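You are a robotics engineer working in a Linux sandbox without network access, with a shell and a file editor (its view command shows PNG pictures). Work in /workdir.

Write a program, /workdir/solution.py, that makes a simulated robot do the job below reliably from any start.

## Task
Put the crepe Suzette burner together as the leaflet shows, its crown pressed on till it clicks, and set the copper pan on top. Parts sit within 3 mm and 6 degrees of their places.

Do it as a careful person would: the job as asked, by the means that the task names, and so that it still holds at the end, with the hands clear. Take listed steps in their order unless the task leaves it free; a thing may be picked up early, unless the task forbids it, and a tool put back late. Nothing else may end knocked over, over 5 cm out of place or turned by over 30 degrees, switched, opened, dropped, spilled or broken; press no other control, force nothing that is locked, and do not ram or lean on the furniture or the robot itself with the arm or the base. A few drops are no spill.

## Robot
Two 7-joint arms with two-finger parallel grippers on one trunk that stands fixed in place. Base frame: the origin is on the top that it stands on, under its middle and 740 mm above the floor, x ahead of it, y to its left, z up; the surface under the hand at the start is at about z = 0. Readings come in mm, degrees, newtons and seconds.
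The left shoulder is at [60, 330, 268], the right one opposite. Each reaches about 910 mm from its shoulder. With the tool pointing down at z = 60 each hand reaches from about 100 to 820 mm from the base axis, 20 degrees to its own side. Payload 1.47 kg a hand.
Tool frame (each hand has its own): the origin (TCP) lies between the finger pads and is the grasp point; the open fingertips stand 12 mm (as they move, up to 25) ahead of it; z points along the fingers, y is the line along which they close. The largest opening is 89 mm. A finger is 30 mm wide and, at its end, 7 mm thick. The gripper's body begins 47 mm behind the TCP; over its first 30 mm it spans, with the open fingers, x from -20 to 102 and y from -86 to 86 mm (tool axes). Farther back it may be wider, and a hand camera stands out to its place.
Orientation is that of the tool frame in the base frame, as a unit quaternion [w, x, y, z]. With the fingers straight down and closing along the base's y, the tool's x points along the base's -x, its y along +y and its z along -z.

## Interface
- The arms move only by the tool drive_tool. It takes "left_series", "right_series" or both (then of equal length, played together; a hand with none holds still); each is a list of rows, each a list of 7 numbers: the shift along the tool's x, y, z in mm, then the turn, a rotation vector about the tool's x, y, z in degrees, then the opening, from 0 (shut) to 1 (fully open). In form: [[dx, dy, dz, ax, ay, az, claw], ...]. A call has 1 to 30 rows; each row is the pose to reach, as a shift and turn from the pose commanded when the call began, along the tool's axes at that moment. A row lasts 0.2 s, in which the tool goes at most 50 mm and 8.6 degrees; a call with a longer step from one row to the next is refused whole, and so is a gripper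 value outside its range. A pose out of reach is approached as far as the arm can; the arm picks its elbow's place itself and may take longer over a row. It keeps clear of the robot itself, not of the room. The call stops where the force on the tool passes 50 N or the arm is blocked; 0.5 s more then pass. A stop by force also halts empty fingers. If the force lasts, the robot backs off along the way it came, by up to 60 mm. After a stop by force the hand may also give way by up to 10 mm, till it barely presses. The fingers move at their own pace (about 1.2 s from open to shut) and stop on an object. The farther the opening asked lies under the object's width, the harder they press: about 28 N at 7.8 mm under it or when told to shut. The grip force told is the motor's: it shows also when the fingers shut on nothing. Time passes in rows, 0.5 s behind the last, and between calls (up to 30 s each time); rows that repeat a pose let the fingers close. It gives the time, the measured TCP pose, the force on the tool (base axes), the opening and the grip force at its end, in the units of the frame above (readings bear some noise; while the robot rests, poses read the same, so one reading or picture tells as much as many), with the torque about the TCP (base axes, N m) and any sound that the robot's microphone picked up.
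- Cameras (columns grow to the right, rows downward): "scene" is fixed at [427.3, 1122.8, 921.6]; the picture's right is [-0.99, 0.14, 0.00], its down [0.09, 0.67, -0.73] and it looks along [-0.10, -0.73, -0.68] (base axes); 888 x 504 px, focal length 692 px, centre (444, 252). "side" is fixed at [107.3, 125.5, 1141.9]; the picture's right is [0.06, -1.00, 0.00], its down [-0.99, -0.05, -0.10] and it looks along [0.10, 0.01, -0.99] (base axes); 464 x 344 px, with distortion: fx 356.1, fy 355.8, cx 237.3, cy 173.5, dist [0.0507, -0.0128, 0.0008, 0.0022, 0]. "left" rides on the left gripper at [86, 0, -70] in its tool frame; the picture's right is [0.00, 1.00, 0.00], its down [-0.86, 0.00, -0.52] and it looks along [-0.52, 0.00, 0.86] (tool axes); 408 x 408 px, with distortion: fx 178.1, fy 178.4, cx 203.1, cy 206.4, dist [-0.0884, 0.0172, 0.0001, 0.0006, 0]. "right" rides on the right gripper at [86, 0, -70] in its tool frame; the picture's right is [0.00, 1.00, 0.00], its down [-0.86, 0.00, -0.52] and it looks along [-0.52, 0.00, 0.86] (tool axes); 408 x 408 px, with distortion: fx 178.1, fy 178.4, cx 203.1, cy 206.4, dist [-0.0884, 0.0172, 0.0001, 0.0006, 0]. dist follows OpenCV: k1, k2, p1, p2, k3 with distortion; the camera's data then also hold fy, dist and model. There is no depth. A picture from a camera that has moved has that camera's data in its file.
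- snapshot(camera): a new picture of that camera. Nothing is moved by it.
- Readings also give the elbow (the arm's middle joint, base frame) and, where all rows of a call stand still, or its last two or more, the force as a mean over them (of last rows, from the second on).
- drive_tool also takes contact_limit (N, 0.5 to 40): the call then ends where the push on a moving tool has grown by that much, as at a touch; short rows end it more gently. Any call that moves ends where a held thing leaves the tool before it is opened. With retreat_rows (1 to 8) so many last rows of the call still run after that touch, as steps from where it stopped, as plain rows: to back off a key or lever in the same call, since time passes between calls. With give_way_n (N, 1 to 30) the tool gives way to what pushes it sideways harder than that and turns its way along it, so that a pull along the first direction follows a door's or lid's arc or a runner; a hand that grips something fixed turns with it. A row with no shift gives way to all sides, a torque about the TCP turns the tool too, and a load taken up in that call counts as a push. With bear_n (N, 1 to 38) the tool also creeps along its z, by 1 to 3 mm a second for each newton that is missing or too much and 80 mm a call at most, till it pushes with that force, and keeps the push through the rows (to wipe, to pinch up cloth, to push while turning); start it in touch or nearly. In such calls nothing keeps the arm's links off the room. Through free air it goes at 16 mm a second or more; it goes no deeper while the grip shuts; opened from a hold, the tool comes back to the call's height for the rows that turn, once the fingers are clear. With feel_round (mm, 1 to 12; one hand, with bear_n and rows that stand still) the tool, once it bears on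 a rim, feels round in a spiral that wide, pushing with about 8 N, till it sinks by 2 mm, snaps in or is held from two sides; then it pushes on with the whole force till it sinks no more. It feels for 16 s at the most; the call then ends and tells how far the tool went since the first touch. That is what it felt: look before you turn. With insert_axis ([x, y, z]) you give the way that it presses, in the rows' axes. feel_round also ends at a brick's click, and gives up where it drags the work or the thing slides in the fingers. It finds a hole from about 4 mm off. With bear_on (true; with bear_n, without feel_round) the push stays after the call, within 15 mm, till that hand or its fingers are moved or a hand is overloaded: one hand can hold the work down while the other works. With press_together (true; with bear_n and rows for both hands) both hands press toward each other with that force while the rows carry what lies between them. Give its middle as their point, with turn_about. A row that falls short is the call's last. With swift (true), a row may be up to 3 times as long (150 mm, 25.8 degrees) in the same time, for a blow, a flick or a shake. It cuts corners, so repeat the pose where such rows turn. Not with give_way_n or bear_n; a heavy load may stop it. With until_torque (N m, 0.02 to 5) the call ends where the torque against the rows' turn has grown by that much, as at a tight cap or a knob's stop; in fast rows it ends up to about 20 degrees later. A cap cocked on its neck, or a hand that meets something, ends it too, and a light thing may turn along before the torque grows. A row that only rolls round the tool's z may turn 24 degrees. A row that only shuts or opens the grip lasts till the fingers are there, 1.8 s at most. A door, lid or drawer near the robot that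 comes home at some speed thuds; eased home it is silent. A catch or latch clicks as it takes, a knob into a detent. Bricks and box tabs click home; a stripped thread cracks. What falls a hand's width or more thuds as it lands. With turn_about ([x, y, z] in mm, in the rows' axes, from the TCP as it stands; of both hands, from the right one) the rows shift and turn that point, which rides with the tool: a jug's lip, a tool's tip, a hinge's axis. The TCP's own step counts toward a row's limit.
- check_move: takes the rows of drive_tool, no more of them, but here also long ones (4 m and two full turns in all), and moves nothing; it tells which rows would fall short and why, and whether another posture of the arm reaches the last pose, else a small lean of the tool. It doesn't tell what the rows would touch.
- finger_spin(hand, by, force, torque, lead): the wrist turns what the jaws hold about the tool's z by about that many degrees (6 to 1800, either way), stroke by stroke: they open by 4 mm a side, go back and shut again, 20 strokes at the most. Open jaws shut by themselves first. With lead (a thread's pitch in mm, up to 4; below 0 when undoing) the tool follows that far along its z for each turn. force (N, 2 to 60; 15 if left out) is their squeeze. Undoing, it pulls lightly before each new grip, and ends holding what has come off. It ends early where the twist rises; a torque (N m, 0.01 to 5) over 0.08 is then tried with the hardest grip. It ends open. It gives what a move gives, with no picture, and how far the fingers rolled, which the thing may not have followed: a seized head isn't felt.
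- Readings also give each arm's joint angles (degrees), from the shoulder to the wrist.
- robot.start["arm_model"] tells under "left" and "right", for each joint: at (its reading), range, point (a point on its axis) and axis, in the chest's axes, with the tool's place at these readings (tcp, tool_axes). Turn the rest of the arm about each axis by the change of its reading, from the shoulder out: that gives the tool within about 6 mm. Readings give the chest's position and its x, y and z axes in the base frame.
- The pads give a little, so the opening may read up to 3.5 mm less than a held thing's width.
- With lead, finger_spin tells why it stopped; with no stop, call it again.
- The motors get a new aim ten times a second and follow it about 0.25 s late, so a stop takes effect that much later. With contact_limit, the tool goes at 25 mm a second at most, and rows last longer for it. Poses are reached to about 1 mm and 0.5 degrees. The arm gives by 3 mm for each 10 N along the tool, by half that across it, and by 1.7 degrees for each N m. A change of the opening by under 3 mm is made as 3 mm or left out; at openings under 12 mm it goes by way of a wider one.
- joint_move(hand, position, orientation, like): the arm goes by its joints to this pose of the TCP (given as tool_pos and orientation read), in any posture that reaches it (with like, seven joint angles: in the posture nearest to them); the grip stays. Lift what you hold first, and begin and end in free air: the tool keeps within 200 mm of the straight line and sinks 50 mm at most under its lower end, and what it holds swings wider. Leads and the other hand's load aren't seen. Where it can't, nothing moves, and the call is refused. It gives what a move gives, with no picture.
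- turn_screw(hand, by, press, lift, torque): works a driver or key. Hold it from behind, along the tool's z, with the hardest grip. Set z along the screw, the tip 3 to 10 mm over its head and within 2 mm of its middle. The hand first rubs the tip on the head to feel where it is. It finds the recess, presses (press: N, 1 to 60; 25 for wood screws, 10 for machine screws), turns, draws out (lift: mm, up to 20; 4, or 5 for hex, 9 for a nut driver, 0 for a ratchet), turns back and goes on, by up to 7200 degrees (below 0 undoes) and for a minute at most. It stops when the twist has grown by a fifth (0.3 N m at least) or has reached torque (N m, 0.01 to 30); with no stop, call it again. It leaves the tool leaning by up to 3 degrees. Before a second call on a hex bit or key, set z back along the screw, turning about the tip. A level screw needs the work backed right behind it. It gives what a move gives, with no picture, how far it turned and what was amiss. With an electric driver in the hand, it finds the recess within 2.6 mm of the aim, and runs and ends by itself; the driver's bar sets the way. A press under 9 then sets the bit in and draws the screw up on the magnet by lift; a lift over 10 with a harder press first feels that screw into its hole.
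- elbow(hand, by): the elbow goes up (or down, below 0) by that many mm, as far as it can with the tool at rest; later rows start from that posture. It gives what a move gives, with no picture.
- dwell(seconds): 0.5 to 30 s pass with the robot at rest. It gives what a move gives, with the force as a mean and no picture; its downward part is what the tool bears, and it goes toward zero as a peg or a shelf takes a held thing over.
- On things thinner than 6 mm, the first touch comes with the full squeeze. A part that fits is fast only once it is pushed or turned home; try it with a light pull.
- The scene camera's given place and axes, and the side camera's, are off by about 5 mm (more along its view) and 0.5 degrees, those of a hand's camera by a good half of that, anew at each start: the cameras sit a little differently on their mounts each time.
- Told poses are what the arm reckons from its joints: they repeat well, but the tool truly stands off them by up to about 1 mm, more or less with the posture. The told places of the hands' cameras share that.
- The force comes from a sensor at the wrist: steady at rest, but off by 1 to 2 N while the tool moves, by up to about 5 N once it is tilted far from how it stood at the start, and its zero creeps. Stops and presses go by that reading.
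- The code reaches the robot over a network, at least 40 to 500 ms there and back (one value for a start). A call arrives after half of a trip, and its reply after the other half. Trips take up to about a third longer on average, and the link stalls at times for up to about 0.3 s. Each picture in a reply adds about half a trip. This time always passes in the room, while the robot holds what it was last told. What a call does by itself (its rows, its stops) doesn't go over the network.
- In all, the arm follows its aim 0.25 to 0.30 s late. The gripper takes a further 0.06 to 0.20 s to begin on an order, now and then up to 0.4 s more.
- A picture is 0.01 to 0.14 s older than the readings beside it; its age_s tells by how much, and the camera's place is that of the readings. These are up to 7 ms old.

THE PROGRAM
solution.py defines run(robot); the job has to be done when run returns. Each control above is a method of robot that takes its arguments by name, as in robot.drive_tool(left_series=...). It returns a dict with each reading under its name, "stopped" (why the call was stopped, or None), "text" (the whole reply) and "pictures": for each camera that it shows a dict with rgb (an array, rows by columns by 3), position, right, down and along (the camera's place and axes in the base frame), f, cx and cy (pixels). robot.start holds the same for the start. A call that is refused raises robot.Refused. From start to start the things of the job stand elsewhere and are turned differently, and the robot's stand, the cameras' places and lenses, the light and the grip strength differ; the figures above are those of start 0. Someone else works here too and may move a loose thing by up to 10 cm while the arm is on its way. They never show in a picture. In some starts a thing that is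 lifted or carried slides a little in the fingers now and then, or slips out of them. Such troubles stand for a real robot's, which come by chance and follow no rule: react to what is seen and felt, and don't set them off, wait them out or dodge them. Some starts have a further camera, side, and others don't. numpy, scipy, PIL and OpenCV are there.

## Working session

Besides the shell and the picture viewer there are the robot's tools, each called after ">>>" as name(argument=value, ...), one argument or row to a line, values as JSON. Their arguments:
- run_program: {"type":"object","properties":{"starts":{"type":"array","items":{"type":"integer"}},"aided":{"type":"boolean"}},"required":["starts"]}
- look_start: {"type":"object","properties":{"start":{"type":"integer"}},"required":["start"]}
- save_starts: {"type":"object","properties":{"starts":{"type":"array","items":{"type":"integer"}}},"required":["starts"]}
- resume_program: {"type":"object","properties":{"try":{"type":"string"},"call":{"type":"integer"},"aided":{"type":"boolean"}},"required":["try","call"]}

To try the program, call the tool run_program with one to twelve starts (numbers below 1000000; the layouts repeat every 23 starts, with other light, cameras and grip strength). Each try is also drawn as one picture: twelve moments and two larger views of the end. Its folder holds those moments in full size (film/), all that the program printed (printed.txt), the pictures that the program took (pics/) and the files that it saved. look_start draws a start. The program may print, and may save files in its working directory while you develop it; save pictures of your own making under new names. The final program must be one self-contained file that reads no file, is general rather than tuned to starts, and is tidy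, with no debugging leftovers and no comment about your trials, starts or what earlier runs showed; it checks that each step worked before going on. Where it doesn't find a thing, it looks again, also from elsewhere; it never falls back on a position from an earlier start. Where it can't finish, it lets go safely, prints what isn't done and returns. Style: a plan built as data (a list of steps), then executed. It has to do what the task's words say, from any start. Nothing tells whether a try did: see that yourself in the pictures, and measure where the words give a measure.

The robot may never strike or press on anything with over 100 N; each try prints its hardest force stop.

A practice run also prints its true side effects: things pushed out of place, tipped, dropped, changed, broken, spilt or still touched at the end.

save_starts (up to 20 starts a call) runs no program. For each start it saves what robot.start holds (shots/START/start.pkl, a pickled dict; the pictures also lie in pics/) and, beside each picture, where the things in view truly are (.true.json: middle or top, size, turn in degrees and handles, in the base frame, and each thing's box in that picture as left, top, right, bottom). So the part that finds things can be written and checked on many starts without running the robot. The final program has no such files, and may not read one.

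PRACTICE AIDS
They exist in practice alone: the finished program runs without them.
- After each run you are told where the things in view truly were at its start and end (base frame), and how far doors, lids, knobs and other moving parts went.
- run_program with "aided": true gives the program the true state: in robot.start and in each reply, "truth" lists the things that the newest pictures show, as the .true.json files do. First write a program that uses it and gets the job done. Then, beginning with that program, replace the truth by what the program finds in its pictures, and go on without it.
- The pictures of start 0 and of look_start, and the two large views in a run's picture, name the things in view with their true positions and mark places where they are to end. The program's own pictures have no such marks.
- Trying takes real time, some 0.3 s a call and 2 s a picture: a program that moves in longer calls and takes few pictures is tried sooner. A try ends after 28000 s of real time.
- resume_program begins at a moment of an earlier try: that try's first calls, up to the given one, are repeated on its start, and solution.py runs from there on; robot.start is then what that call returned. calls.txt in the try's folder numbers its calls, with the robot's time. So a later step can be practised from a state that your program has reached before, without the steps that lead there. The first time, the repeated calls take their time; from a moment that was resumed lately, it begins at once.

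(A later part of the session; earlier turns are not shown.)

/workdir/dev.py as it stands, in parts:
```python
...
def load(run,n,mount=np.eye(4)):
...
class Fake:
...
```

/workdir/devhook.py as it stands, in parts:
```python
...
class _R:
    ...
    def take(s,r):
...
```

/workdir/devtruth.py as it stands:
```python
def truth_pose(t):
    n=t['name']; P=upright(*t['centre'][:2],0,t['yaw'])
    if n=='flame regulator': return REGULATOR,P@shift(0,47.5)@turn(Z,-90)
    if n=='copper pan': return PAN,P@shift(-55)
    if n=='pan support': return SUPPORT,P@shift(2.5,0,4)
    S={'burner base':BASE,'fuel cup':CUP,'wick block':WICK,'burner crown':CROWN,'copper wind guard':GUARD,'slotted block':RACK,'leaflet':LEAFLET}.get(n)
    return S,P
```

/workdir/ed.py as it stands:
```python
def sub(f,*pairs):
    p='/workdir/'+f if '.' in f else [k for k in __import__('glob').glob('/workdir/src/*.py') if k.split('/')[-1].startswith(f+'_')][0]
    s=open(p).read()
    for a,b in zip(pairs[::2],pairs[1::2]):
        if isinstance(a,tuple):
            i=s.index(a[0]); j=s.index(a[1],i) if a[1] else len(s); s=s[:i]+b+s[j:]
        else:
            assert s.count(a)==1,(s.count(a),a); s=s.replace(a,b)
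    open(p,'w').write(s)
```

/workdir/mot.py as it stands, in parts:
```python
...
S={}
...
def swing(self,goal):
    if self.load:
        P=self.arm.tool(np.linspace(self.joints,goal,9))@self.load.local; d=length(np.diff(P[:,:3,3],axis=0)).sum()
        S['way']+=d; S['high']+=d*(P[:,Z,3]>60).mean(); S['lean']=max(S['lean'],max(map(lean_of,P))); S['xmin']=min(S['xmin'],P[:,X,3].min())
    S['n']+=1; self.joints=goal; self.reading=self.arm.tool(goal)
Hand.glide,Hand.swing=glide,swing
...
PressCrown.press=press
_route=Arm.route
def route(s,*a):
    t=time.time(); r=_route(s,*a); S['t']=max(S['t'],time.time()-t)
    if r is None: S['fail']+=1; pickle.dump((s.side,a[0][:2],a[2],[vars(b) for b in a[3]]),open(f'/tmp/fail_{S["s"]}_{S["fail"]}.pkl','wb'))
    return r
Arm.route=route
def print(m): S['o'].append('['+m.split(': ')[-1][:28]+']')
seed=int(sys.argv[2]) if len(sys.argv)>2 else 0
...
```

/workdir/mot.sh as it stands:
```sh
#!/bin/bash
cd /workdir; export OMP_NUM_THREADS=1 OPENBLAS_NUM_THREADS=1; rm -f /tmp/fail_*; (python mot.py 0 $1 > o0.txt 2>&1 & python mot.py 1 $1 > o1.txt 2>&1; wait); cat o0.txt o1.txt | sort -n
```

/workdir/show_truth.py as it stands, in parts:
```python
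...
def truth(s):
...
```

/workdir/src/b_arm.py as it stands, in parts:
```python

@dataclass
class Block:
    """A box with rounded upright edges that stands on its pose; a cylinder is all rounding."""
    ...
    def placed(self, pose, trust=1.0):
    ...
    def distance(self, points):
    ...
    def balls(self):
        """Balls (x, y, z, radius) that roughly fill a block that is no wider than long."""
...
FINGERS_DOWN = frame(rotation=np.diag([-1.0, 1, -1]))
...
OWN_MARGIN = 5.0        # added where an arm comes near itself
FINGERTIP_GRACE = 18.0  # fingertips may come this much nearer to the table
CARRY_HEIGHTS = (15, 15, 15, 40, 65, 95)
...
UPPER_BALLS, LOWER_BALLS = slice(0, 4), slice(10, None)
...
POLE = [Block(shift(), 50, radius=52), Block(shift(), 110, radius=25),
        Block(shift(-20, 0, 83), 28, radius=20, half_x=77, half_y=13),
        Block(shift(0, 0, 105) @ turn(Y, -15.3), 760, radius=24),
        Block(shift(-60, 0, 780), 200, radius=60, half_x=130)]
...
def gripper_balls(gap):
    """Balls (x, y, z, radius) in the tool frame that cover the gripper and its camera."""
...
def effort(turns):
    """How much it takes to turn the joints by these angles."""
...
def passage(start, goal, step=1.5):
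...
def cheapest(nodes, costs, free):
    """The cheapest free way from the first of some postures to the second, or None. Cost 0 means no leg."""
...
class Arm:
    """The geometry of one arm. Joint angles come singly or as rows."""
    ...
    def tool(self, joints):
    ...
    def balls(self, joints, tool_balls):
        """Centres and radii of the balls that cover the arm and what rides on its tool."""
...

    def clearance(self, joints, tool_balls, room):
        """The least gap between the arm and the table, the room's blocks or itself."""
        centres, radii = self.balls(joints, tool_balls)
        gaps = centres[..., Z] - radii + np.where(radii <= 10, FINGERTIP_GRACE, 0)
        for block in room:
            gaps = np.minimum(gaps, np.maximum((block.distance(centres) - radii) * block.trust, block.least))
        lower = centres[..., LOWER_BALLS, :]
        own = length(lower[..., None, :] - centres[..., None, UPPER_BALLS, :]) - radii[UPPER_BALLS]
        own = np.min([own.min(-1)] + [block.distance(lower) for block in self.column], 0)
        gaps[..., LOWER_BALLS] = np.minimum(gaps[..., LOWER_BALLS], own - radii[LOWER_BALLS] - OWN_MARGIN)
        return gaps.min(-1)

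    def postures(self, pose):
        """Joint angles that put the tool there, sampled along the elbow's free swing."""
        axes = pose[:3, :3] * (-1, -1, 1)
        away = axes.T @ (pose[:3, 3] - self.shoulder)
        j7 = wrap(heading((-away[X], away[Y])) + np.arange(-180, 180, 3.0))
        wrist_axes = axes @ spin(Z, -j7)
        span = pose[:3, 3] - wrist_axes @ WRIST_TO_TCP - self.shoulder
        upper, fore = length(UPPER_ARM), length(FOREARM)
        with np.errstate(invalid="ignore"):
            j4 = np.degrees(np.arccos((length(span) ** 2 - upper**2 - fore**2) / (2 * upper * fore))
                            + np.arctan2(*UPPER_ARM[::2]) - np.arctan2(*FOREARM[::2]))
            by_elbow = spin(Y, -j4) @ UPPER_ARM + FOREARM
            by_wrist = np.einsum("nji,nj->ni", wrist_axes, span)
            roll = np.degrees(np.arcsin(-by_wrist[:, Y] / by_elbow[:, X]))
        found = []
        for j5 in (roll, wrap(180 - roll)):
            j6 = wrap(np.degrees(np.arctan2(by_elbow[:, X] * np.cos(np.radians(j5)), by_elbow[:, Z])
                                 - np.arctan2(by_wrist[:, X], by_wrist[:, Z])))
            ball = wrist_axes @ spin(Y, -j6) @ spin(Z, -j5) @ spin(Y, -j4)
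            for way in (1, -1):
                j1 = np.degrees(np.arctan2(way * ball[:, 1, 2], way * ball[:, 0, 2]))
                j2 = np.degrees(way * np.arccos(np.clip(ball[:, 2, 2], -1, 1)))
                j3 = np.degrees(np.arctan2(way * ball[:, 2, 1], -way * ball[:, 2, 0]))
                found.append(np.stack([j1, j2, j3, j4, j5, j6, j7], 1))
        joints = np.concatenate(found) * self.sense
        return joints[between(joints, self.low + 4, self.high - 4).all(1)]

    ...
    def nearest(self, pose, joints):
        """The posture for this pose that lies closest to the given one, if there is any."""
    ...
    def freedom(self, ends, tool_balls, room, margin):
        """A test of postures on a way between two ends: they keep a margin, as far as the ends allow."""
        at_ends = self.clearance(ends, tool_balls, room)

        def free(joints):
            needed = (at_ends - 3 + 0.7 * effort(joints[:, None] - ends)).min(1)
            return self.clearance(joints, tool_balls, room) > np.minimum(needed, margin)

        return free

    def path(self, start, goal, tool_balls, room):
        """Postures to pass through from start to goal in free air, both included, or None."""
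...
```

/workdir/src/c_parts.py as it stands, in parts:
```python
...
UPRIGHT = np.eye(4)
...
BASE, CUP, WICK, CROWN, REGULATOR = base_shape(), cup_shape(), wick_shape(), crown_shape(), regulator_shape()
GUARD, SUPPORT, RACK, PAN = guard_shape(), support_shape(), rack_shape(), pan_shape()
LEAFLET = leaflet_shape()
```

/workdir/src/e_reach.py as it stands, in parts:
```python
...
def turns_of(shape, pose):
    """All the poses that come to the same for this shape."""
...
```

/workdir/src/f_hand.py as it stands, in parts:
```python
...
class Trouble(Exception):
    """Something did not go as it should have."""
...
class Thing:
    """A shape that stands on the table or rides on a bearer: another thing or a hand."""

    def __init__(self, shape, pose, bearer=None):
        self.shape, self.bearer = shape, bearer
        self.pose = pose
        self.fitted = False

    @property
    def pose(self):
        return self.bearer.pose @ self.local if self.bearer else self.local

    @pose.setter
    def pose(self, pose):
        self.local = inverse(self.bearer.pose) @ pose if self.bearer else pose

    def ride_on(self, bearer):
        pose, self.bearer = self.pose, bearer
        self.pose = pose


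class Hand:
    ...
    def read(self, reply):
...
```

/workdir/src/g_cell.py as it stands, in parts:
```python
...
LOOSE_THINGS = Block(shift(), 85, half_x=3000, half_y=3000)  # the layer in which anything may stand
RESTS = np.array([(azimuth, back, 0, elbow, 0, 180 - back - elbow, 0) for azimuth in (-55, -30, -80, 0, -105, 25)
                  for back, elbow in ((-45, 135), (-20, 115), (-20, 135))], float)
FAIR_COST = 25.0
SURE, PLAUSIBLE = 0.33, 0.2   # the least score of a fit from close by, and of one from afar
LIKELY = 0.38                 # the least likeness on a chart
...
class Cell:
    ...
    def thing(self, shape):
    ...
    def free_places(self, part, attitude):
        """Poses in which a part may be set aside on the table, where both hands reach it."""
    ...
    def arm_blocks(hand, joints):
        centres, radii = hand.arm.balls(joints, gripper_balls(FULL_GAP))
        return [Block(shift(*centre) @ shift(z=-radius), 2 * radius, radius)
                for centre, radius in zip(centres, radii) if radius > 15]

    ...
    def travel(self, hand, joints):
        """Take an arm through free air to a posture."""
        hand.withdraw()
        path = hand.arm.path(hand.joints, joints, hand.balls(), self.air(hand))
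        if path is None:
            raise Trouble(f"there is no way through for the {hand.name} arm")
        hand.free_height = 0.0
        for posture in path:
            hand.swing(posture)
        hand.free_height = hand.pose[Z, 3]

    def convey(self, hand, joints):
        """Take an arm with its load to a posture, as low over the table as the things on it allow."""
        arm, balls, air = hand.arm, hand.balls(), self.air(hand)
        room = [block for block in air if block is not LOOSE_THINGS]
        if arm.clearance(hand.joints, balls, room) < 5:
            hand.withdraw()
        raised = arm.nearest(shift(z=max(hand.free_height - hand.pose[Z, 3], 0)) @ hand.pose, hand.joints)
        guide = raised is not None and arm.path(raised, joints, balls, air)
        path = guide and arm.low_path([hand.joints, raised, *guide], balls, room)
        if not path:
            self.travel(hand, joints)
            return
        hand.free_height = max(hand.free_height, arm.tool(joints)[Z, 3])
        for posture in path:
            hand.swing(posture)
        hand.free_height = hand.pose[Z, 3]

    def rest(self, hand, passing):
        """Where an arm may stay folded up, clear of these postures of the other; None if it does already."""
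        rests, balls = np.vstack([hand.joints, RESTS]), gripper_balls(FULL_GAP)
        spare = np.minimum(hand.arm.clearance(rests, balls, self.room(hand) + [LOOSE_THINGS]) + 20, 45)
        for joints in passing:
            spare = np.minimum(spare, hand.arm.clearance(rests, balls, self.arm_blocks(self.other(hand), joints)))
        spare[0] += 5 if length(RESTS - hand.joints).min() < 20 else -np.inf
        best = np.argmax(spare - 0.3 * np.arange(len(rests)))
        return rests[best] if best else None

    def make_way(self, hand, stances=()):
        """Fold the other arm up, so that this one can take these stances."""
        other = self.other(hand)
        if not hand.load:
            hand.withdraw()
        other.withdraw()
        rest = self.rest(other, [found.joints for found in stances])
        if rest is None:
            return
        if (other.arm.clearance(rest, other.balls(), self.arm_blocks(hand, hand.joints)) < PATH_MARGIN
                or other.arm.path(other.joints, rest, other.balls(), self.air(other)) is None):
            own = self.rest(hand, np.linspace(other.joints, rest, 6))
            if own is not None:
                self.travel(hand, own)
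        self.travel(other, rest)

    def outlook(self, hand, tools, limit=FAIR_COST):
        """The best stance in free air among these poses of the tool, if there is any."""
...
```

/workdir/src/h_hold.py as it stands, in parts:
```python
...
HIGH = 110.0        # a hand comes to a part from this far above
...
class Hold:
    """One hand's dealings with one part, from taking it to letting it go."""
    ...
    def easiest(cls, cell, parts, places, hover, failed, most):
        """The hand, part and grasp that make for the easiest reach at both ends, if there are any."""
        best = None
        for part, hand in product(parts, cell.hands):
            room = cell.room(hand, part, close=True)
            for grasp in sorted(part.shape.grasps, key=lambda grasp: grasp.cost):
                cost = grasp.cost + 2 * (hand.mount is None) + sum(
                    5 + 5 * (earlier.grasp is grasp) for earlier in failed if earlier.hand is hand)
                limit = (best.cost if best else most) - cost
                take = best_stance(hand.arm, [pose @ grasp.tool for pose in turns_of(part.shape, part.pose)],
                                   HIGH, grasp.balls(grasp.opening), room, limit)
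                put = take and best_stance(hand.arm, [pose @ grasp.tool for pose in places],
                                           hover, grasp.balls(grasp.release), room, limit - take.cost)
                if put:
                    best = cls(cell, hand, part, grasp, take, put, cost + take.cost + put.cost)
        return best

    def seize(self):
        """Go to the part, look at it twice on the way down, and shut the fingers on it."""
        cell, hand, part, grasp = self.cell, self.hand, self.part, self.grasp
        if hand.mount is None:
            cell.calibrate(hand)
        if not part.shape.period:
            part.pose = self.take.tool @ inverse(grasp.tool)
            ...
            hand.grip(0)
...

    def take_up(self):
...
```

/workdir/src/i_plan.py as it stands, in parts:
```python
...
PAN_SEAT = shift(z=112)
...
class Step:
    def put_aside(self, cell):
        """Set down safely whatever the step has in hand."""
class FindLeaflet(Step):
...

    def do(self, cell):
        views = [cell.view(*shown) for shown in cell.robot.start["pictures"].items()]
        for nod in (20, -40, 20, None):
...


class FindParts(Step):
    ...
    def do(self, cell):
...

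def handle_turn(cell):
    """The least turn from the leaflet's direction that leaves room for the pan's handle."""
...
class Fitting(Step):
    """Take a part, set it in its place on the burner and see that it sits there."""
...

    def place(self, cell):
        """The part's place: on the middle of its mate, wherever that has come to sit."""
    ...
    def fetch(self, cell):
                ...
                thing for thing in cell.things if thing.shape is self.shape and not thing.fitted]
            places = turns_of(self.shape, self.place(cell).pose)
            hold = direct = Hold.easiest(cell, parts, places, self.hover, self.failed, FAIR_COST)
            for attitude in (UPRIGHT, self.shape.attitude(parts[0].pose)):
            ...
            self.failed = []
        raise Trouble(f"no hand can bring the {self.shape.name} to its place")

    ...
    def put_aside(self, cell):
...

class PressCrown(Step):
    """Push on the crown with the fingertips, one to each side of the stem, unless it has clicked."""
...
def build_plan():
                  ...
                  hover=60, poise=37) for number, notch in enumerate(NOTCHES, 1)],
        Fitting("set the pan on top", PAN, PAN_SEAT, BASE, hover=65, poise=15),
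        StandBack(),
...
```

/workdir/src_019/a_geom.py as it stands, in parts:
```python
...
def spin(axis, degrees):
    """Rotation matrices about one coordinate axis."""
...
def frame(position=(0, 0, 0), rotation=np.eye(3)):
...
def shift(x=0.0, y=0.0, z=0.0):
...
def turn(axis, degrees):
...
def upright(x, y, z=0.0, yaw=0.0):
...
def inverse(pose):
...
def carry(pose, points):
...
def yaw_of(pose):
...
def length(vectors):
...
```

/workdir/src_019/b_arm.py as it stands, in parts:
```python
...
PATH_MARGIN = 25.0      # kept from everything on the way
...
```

>>> look_start(
  start=1,
)

```text
time: 0.0
left_tool_pos: [385.8, -66.9, 313.0]
left_orientation: [0.0, 0.001, 1.0, 0.001]
left_force: [0.0, 0.0, 0.0]
left_torque: [0.0, 0.0, 0.0]
left_finger_gap: 88.8
left_grip_force: 0.1
left_joint angles: [48.3, 6.7, 2.5, 94.9, -0.3, 78.5, -129.2]
left_elbow: [116.0, 263.9, 553.0]
right_tool_pos: [437.4, -468.4, 268.0]
right_orientation: [0.0, 0.001, 1.0, 0.0]
right_force: [0.0, 0.0, 0.0]
right_torque: [0.0, 0.0, 0.0]
right_finger_gap: 88.8
right_grip_force: 0.1
right_joint angles: [-75.6, -22.7, 48.2, 124.6, 17.7, 71.8, 144.7]
right_elbow: [78.0, -242.0, 551.9]
chest position: [-0.0, 0.1, 268.1]
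chest axes: [[1.0, -0.0004, 0.0], [0.0004, 1.0, 0.0], [0.0, 0.0, 1.0]]
pictures: runs/021_start1/pics/000_scene.png, runs/021_start1/pics/000_right.png, runs/021_start1/pics/000_left.png, runs/021_start1/pics/000_side.png
```

View /workdir/runs/021_start1/pics/000_scene.png

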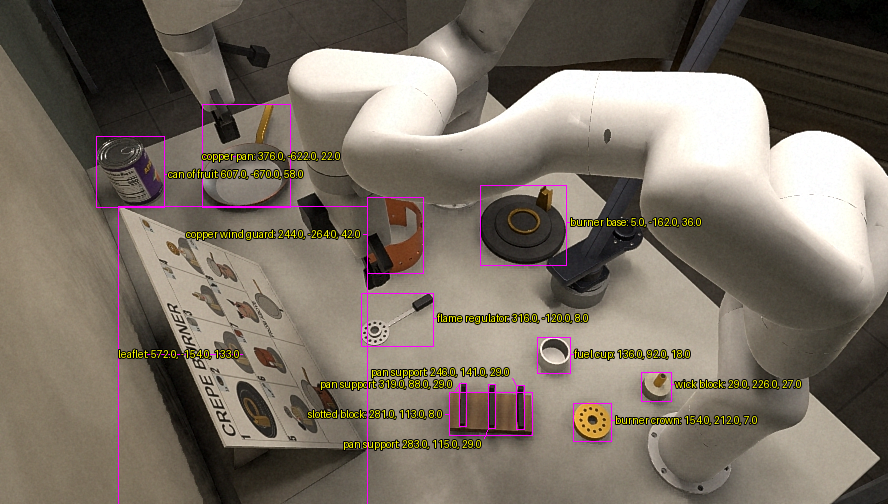

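```bash
cd /workdir && python -c "
import json
for f in ('runs/021_start1/pics/000_scene.true.json','shots/1/pics/000_scene.true.json'):
    try: d=json.load(open(f)); print(list(d), [t for t in d['things'] if 'pan' in t['name']][-1]); print({k:v for k,v in d.items() if k!='things'})
    except Exception as e: print(e)
"; ls runs/021_start1/pics shots/1/pics
```

```text
[Errno 2] No such file or directory: 'runs/021_start1/pics/000_scene.true.json'
['time_s', 'things'] {'name': 'copper pan', 'centre': [376.0, -622.0, 22.0], 'size': [290.0, 180.0, 43.0], 'yaw': -128.0, 'tilt': 0, 'foot_top_z': [0.0, 43.0], 'box': [202, 104, 290, 207]}
{'time_s': 0.0}
runs/021_start1/pics:
000_left.json
000_left.png
000_right.json
000_right.png
000_scene.json
000_scene.png
000_side.json
000_side.png

shots/1/pics:
000_left.json
000_left.png
000_left.true.json
000_right.json
000_right.png
000_right.true.json
000_scene.json
000_scene.png
000_scene.true.json
000_side.json
000_side.png
000_side.true.json
```

```bash
cd /workdir && cat > e1.py <<'E'
from ed import sub
sub('b',
("    def clearance(self, joints","    def postures"),
'''    def gaps(self, joints, tool_balls, room):
        """How near the arm comes to the table, to itself and to each of the room's blocks."""
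        centres, radii = self.balls(joints, tool_balls)
        lower = centres[..., LOWER_BALLS, :]
        own = length(lower[..., None, :] - centres[..., None, UPPER_BALLS, :]) - radii[UPPER_BALLS]
        own = np.min([own.min(-1)] + [block.distance(lower) for block in self.column], 0)
        gaps = [centres[..., Z] - radii + np.where(radii <= 10, FINGERTIP_GRACE, 0),
                own - radii[LOWER_BALLS] - OWN_MARGIN]
        gaps += [np.maximum((block.distance(centres) - radii) * block.trust, block.least) for block in room]
        return np.stack([gap.min(-1) for gap in gaps], -1)

    def clearance(self, joints, tool_balls, room):
        return self.gaps(joints, tool_balls, room).min(-1)

''',
("        at_ends = self.clearance(ends, tool_balls, room)","        return free"),
'''        at_ends = self.gaps(ends, tool_balls, room)

        def free(joints):
            needed = (at_ends - 3 + 0.7 * effort(joints[:, None] - ends)[..., None]).min(1)
            return (self.gaps(joints, tool_balls, room) > np.minimum(needed, margin)).all(1)

''')
sub('g',
"for azimuth in (-55, -30, -80, 0, -105, 25)","for azimuth in (-55, -30, -80, 0, -105, 25, 50)",
'''        return [Block(shift(*centre) @ shift(z=-radius), 2 * radius, radius)
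                for centre, radius in zip(centres, radii) if radius > 15]''',
'''        return [Block(shift(*centre) @ shift(z=-radius), 2 * radius, radius)
                for centre, radius in zip(centres, radii + ARM_MARGIN) if radius > 15 + ARM_MARGIN]''',
"FAIR_COST = 25.0\n","ARM_MARGIN = 10.0             # added where the arms come near each other\nFAIR_COST = 25.0\n",
"        hand.free_height = 0.0\n        for posture in path:","        hand.free_height = 0.0\n        for posture in path[1:]:",
"[hand.joints, raised, *guide]","[hand.joints, *guide]",
"arm.tool(joints)[Z, 3])\n        for posture in path:","arm.tool(joints)[Z, 3])\n        for posture in path[1:]:",
"        spare = np.minimum(hand.arm.clearance(rests, balls, self.room(hand) + [LOOSE_THINGS]) + 20, 45)\n",
"        spare = hand.arm.clearance(rests, balls, self.room(hand) + [LOOSE_THINGS])\n        spare = np.where(spare > 7, np.minimum(spare + 25, 60), -np.inf)\n",
"hand.joints)) < PATH_MARGIN\n","hand.joints)) < 20\n")
sub('h',"hover, grasp.balls(grasp.release), room, limit - take.cost)","hover, grasp.balls(grasp.release), room, limit - take.cost, take.joints)")
sub('i',
("def handle_turn(cell):","@dataclass\nclass Fitting"),"",
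("    def place(self, cell):","    def do(self, cell):\n        try:"),
'''    def middle(self, cell):
        """The base's pose, shifted under the part's mate, wherever that has come to sit."""
        base, mate = cell.thing(BASE), cell.thing(self.mate)
        return upright(*mate.pose[:2, 3], base.pose[Z, 3], yaw_of((mate if self.mate.period else base).pose))

    def place(self, cell):
        return Thing(self.shape, self.middle(cell) @ self.seat, cell.thing(BASE))

    def choices(self, cell):
        """Lists of the poses in which the part may end, the better list first."""
        return [turns_of(self.shape, self.place(cell).pose)]

''',
("            places = turns_of(self.shape, self.place(cell).pose)\n","        raise Trouble(f\"no hand can bring"),
'''            for places in self.choices(cell):
                hold = Hold.easiest(cell, parts, places, self.hover, self.failed, FAIR_COST)
                if hold:
                    self.hold, self.seat = hold, inverse(self.middle(cell)) @ hold.goal
                    if hold.part.bearer is not cell.thing(BASE):
                        self.aside = Thing(self.shape, hold.part.pose, hold.part.bearer)
                    hold.take_up()
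                    return
            for attitude in (UPRIGHT, self.shape.attitude(parts[0].pose)):
                hold = hold or Hold.easiest(
                    cell, parts, cell.free_places(parts[0], attitude), HIGH, self.failed, 3 * FAIR_COST)
            if not hold:
                break
            self.hold, self.aside = hold, Thing(self.shape, hold.goal)
            hold.take_up()
            self.put_aside(cell)
            self.failed = []
''',
"class PressCrown(Step):",
'''class PanFitting(Fitting):
    def choices(self, cell):
        """The handle points as in the leaflet if there is room for it, else any way in which there is."""
        blocks = POLE + [block for hand in cell.hands for block in hand.arm.column]
        blocks += [block.placed(cell.thing(LEAFLET).pose) for block in LEAFLET.bulk if block.least < 0]

        def room(pose):
            return min(block.distance(carry(pose, PAN.edges[PAN.edges[:, X] > 110, :3])).min() for block in blocks)

        poses = [self.middle(cell) @ turn(Z, yaw) @ PAN_SEAT for yaw in range(0, 360, 20)]
        return [poses[:1]] * bool(room(poses[0]) > 20) + [[pose for pose in poses if room(pose) > 45]]


class PressCrown(Step):''',
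'Fitting("set the pan on top", PAN, PAN_SEAT, BASE, hover=65, poise=15)','PanFitting("set the pan on top", PAN, PAN_SEAT, BASE, hover=48, poise=15)')
sub('h',"    def seize(self):",'''    @property
    def goal(self):
        return self.put.tool @ inverse(self.grasp.tool)

    def seize(self):''')
E
python e1.py; python - <<'E'
s=open('/workdir/mot.py').read()
s=s.replace("_route=Arm.route","_route=Arm.path").replace("Arm.route=route","Arm.path=route").replace("(s.side,a[0][:2],a[2],[vars(b) for b in a[3]])","(s.side,np.array(a[:2]),a[2],[vars(b) for b in a[3]])")
s=s.replace("def print(m): S['o'].append('['+m.split(': ')[-1][:28]+']')","def print(m): S['o'].append('['+m.split(': ')[-1].replace('there is no way through for the ','NW ')[:20]+']')\n_low=Arm.low_path\ndef low(*a):\n    r=_low(*a); S['o'][-1]+='' if r else '^'; return r\nArm.low_path=low")
open('/workdir/mot.py','w').write(s)
E
timeout 570 ./mot.sh 2>&1 | cut -c1-200
```

```text
0 cL6 bL4 cL3 rL2 gL3 sL6 sL4 sL6 pR7 | way3780 high0.41 lean14 x138 n86 none0 t0/15
1 cL5 bL8^ cL6 rL2^ gL1 sL6 sR7 sR4 pR4 | way5412 high0.62 lean70 x-35 n109 none0 t1/28
2 cL8 bL3 cL1 rL8 gL1 sL3 sL4 sL3 pR5 | way3773 high0.50 lean8 x40 n74 none0 t0/13
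3 cR2 bL5 cL4 rR6 gR1 sL4 sL5 sL4 pR10 [NW right arm] pL14 | way5332 high0.79 lean60 x143 n95 none2 t12/42
4 cL5 bL3 cL3 rL7 gL0 sL4 sR8 sR9 pR5 | way4863 high0.50 lean63 x172 n91 none0 t0/15
5 cL3 bL3 cL1 rL5 gR5 sR3 sR5 sL3 pR4 | way3864 high0.40 lean17 x32 n84 none0 t0/15
6 cR4 bR2 cR6 rR3 gL1 [no hand can look at ] [no hand can look at ] [no hand can look at ] [no hand can look at ] [no hand can look at ] [no hand can look at ] [no hand can look at ] FAILED | way1722 
7 cL3 bL2 cL1 rL8 gL1 sL3 sL3 sL3 pL2 | way4645 high0.38 lean4 x115 n76 none0 t0/12
8 cL7 bL3 cL2 rL3 gL1 sL3 sR3 sL5 pR6 | way4175 high0.42 lean12 x-0 n93 none0 t2/16
9 cR6 bR3 cL9 rR1 gL3 sR3 sR4 sR3 pR4 | way5137 high0.36 lean30 x28 n97 none0 t2/20
10 cR2 bL5 cL3 rL2 gL1 sL3 sL4 sR5 pR3 | way5832 high0.56 lean21 x179 n90 none0 t0/13
11 cR3 bL6 cL1 rR5 gR1 sL3 sL3 sR3 pL6 [NW left arm] pL11 | way3306 high0.70 lean40 x122 n75 none1 t9/23
12 cR3 bL5 cL3 rL9 gR1 sL6 sL5 sL4 pR11 | way4935 high0.53 lean57 x182 n94 none0 t0/14
13 cL6^ bL2 cL6 rL1 gL0 sR6 sL7 sL6 pR6 | way5308 high0.69 lean73 x-22 n97 none0 t2/21
14 cL5 bL3 cL1 rL3 gL1 sL6 sL6 sL9 pL12 | way4329 high0.46 lean45 x108 n80 none1 t5/20
15 cR5 bR3 cL3 rL1 gR4 sL5 sL4 sL6 pR6 | way4530 high0.53 lean39 x16 n99 none0 t1/17
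16 cL4 bL5 cL1 rL4 gL1 sL3 sL3 sL4 pR5 | way3590 high0.45 lean1 x184 n75 none0 t0/12
17 cR5 bL6 cL4 rR4 gL1 sL3 sL4 sL3 pL13 | way3627 high0.47 lean4 x143 n77 none0 t0/14
18 cL3 bL2 cL1 rL5 gR1 sL3 sR4 sL7 pR7 | way3490 high0.59 lean79 x69 n78 none0 t1/15
19 cL7 bL4 cL4 rL5 gL1 sL4 sL5 sL5 pR11 | way4532 high0.46 lean12 x114 n88 none0 t1/13
20 cL7 bL4 cL1 rL3 gL1 sL3 sL4 sL3 pL13 | way3474 high0.45 lean6 x135 n67 none0 t0/12
21 cL6 bL3 cL1 rL4 gL1 sL5 sL5 sL6 pL11^ | way4336 high0.56 lean37 x157 n70 none0 t1/14
22 cL5 bL3 cL2 rR3 gL1 sR3 sL3 sL5 pR6 | way4121 high0.40 lean6 x120 n90 none0 t0/13
```

```bash
cd /workdir && cat > t2.py <<'E'
from dev import *
for s in (2,9):
    T={S.name:P for t in truth(s) for S,P in [truth_pose(t)] if S}; B=T['burner base']
    print(s,[(y,round(LEAFLET.bulk[0].placed(T['leaflet']).distance(carry(B@turn(Z,y)@PAN_SEAT,PAN.edges[:,:3])).min())) for y in (-20,-10,-5,0,5,10,20)])
E
python t2.py; rm -rf fails/*; cp /tmp/fail_* fails/; python bench.py | cut -c1-150; cat > t3.py <<'E'
from dev import *
s=6; Fake.start=pickle.load(open(f'shots/{s}/start.pkl','rb')); c=Cell(Fake)
for t in truth(s):
    Sh,P=truth_pose(t)
    if Sh: c.things.append(Thing(Sh,P)); print(Sh.name,P[:2,3],round(yaw_of(P)),end='; ')
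h=c.hands[0]; print(); print(h.arm.clearance(RESTS,gripper_balls(89),c.room(h)+[LOOSE_THINGS]).round().reshape(-1,3).T)
E
python t3.py
```

```text
2 [(-20, 23), (-10, 10), (-5, 5), (0, 2), (5, 0), (10, -1), (20, 0)]
9 [(-20, 17), (-10, -3), (-5, -3), (0, -2), (5, 1), (10, 5), (20, 16)]
11_1 L 41 [-55,-45,0,135,0,90,0] c121 b28r0h140:99 [101,38,-34,106,12,6,109] c27 b35r0h85:27
14_1 R 41 [-55,-45,0,135,0,90,0] c10 b65r32h64:10 [0,-45,0,135,0,90,0] c21 b65r32h64:21
3_1 R 134 [-24,35,21,90,16,86,-48] c24 b33r0h85:24 [71,17,23,113,116,-34,-2] c-1 b8r120h200:-1
burner base [401. -54.] 85; fuel cup [110.  71.] -102; wick block [229.  90.] 136; flame regulator [309.54 138.12] 12; wind guard [510. 167.] 88; pan support [ 30.05 153.57] -35; pan support [ 56.05 190.57] -35; pan support [ 82.05 227.57] -35; copper pan [724.49  64.99] -101; burner crown [  36. -209.] -106; leaflet [394. 359.] 4; slotted block [ 55. 191.] -35; 
[[-176.  -75. -243.  -28. -247.  -90. -124.]
 [-273. -129. -364.  -20. -369.  -32.  -28.]
 [-269. -127. -344.  -20. -344.  -32.  -28.]]
```

```bash
cd /workdir && cat > e1.py <<'E'
from ed import sub
sub('g',
("RESTS = np.array(","ARM_MARGIN = 10"),
'''RESTS = np.array([(azimuth, back, 0, elbow, 0, 180 - back - elbow, 0)
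                  for azimuth in (-55, -30, -80, 0, -105, 15, 35)
                  for back, elbow in ((-45, 135), (-20, 115), (-20, 135), (-5, 95), (-5, 125))], float)
''',
"spare - 0.3 * np.arange(len(rests))","spare - 0.2 * np.arange(len(rests))",
"        rest = self.rest(other, [found.joints for found in stances])\n",
'''        stops = [hand.joints] + [found.joints for found in stances]
        rest = self.rest(other, [joints for a, b in zip(stops, stops[1:]) for joints in passage(a, b, 25)[1:]])
''')
E
python e1.py; python - <<'E'
s=open('/workdir/mot.py').read()
s=s.replace("S['xmin']=min(S['xmin'],P[:,X,3].min())","S['xmin']=min(S['xmin'],P[:,X,3].min())\n        if max(map(lean_of,P))>25 and '/' not in S['o'][-1]: S['o'][-1]+='/'")
open('/workdir/mot.py','w').write(s)
E
timeout 570 ./mot.sh 1 2>&1 | cut -c1-200
```

```text
0 cL6 bL4 cL3 rL2 gL3 sL7 sL4 sL6 pR7 | way3892 high0.39 lean13 x135 n84 none0 t0/14
1 cL6 bL8/ cL5 rL2 gL1 sL6 sR7 sR4 pR4 | way5171 high0.51 lean27 x-32 n122 none0 t1/25
2 cL8 bL3 cL1 rL8 gL1 sL3 sL4 sL3 pR5 | way3444 high0.50 lean12 x34 n70 none0 t0/14
3 cR2 bL5 cL4 rR7 gR1 sL4 sL5 sL4 pR10 | way5120 high0.75 lean19 x146 n88 none0 t0/15
4 cL5 bL3 cL3 rL7 gL0 sL4 sR7 sR9 pR3 | way4253 high0.39 lean20 x169 n86 none0 t0/16
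5 cL3 bL3 cL1 rL5 gR5 sR3 sR6 sL4 pR4 | way4027 high0.39 lean17 x27 n86 none0 t1/15
6 cR4 bR2 cR6 rR3 gL1 [no hand can look at ] [no hand can look at ] [no hand can look at ] [no hand can look at ] [no hand can look at ] [no hand can look at ] [no hand can look at ] FAILED | way2219 
7 cL3 bL2 cL2 rL8 gL1 sL3 sL3 sL3 pL2 | way4700 high0.37 lean4 x114 n76 none0 t0/11
8 cL7 bL3 cL2 rL3 gL1 sL3 sR3 sR5 pR6 | way4471 high0.38 lean10 x-6 n90 none0 t2/20
9 cR6 bR3 cL9 rR1 gL3 sR3 sR4 sR3 pR4/ | way4826 high0.34 lean30 x29 n95 none0 t6/27
10 cR2 bL5 cL3 rL1 gL1 sL3 sL4 sR5 pR3 | way3923 high0.36 lean7 x181 n80 none0 t0/13
11 cR3 bL6 cL1 rR5 gR1 sL3 sL3 sR3 pL6/ | way3290 high0.67 lean30 x119 n76 none0 t1/15
12 cR3 bL5 cL3 rL9/ gR1 sL6 sL5 sL4 pR11 | way5081 high0.52 lean57 x179 n97 none0 t0/15
13 cL5^/ bL2 cL6 rL1 gL0 sR6 sL9 sL7 pR6/ | way4575 high0.58 lean29 x-28 n99 none0 t3/25
14 cL5 bL3 cL1 rL3 gL1 sL6 sL6 sL9 pL12/ | way4692 high0.45 lean47 x104 n87 none0 t1/17
15 cR5 bR3 cR3 rR1 gR4 sR6 sR6 sL6 pR6/ | way4662 high0.57 lean68 x10 n87 none0 t0/15
16 cL3 bL5 cL1 rL4 gL1 sL3 sL3 sL4 pR5 | way3509 high0.47 lean3 x185 n73 none0 t0/13
17 cR6 bL6 cL4 rR4 gL1 sL3 sL5 sL3 pL13 | way3481 high0.48 lean4 x140 n75 none0 t0/14
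18 cL3 bL2 cL3 rL5 gR1 sL3 sR4 sL10 pR7 | way3441 high0.42 lean6 x71 n81 none0 t2/18
19 cL8 bL4 cL4 rL5 gL1 sL4 sL5 sL5 pR12 | way4423 high0.44 lean12 x114 n87 none0 t1/14
20 cL7 bL4 cL1 rL3 gL1 sL3 sL4 sL3 pL13 | way3238 high0.49 lean7 x135 n65 none0 t0/12
21 cL6 bL3 cL1 rL4 gL1 sL5 sL5 sL6 pL11^/ | way4548 high0.57 lean44 x151 n75 none0 t1/14
22 cL5 bL3 cL2 rR3 gL1 sL4 sL3 sR4 pR6/ | way4339 high0.49 lean75 x124 n90 none0 t0/13
```

```bash
cd /workdir && cat > e1.py <<'E'
from ed import sub
sub('b',
("        for posture in chance.choice(guide, 500):","        nodes = np.array([node"),
'''        for posture in chance.choice(guide, 220):
            tool = self.tool(posture)
            place = chance.normal(tool[:2, 3], chance.uniform(20, 100))
            axes = spin(Z, yaw_of(tool @ inverse(end))) @ end[:3, :3]
            nodes += [self.nearest(frame([*place, on_table + height], axes), posture) for height in CARRY_HEIGHTS]
''',
("        places, efforts = self.tool(nodes)",None),
'''        tools, efforts = self.tool(nodes), effort(nodes[:, None] - nodes)
        risks = np.maximum(tools[:, Z, 3] - on_table, 0) / 30 + 40 * (1 - tools[:, Z, :3] @ end[Z, :3])
        short = (length(tools[:, None, :3, 3] - tools[:, :3, 3]) < 140) & (efforts < 35)
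        return cheapest(nodes, short * (efforts + 5) * (1 + np.add.outer(risks, risks)), free)
''',
"(15, 15, 15, 40, 65, 95)","(15, 45, 80, 120, 165)")
E
python e1.py; cat >> t3.py <<'E'
for k in c.hands: k.mount=np.eye(4)
R=c.thing(RACK).pose[:3,3]; r=c.hands[1]
cl=h.arm.clearance(RESTS,gripper_balls(89),c.room(h)+[LOOSE_THINGS])
for q in RESTS[cl>7]:
    h.joints=q; h.reading=h.arm.tool(q); o=[]
    for height in (140,180):
      o.append([(yaw,round(f.cost)) for yaw in range(0,360,20) for f in [c.outlook(r,[upright(*R[:2],height,yaw)@shift(.2*height)@turn(Y,t)@FINGERS_DOWN for t in (0,15,-15)],12)] if f])
    print(q,o)
r.joints=RESTS[0]
print([(yaw,round(f.cost)) for yaw in range(0,360,20) for f in [c.outlook(h,[upright(*R[:2],140,yaw)@shift(.2*140)@turn(Y,t)@FINGERS_DOWN for t in (0,15,-15)],12)] if f])
E
python t3.py | tail -n +6;  OMP_NUM_THREADS=1 python mot.py 9,11,13,14,15,21,22 1 | cut -c1-200
```

```text
9 cR6 bR3 cL9 rR1 gL3 sR3 sR4 sR3 pR4 | way4739 high0.31 lean3 x29 n92 none0 t6/29
11 cR3 bL6 cL1 rR5 gR1 sL3 sL3 sR3 pL6 | way3413 high0.50 lean3 x119 n76 none0 t1/19
13 cL5 bL2 cL6 rL1 gL0 sR6 sL9 sL7 pR6 | way4523 high0.39 lean12 x-31 n104 none0 t3/27
14 cL5 bL3 cL1 rL3 gL1 sL6 sL6 sL9 pL12 | way4448 high0.34 lean3 x104 n82 none0 t0/23
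15 cR5 bR3 cR3 rR1 gR4 sR6 sR6 sL6 pR6 | way4426 high0.39 lean2 x14 n82 none0 t0/20
21 cL6 bL3 cL1 rL4 gL1 sL5 sL5 sL6 pL11^/ | way4593 high0.56 lean44 x151 n74 none0 t1/23
22 cL5 bL3 cL2 rR3 gL1 sL4 sL3 sR4 pR6 | way3823 high0.45 lean1 x165 n82 none0 t0/22Traceback (most recent call last):
  File "/workdir/t3.py", line 6, in <module>
    h=c.hands[0]; print(); print(h.arm.clearance(RESTS,gripper_balls(89),c.room(h)+[LOOSE_THINGS]).round().reshape(-1,3).T)
                                 ~~~~~~~~~~~~~~~~~~~~~~~~~~~~~~~~~~~~~~~~~~~~~~~~~~~~~~~~~~~~~~~~~~~~~~~~~~~~~~~~~^^^^^^
ValueError: cannot reshape array of size 35 into shape (3)
```

```bash
cd /workdir; ls; wc -l src/*.py
```

```text
HE.pkl
bench.py
build.sh
dev.py
devfit.py
devhook.py
devlib.py
devtruth.py
e1.py
e2.py
ed.py
exp1.py
fails
feas.py
fit1.py
fit2.py
fit3.py
geo.py
hough.py
kin.py
lay.py
lay2.py
lg.sh
m1.py
m2.py
meas.py
mot.py
mot.sh
o0.txt
o1.txt
ovl.py
ovl2.py
pics
rs.py
runs
shots
show.py
show_truth.py
solution.py
src
src_014
src_019
start0
sv.py
t1.py
t2.py
t3.py
t4.py
t5.py
t6.py
t7.py
t8.py
v
   89 src/a_geom.py
  286 src/b_arm.py
  326 src/c_parts.py
  320 src/d_vision.py
   51 src/e_reach.py
  124 src/f_hand.py
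  323 src/g_cell.py
  151 src/h_hold.py
  285 src/i_plan.py
 1955 total
```

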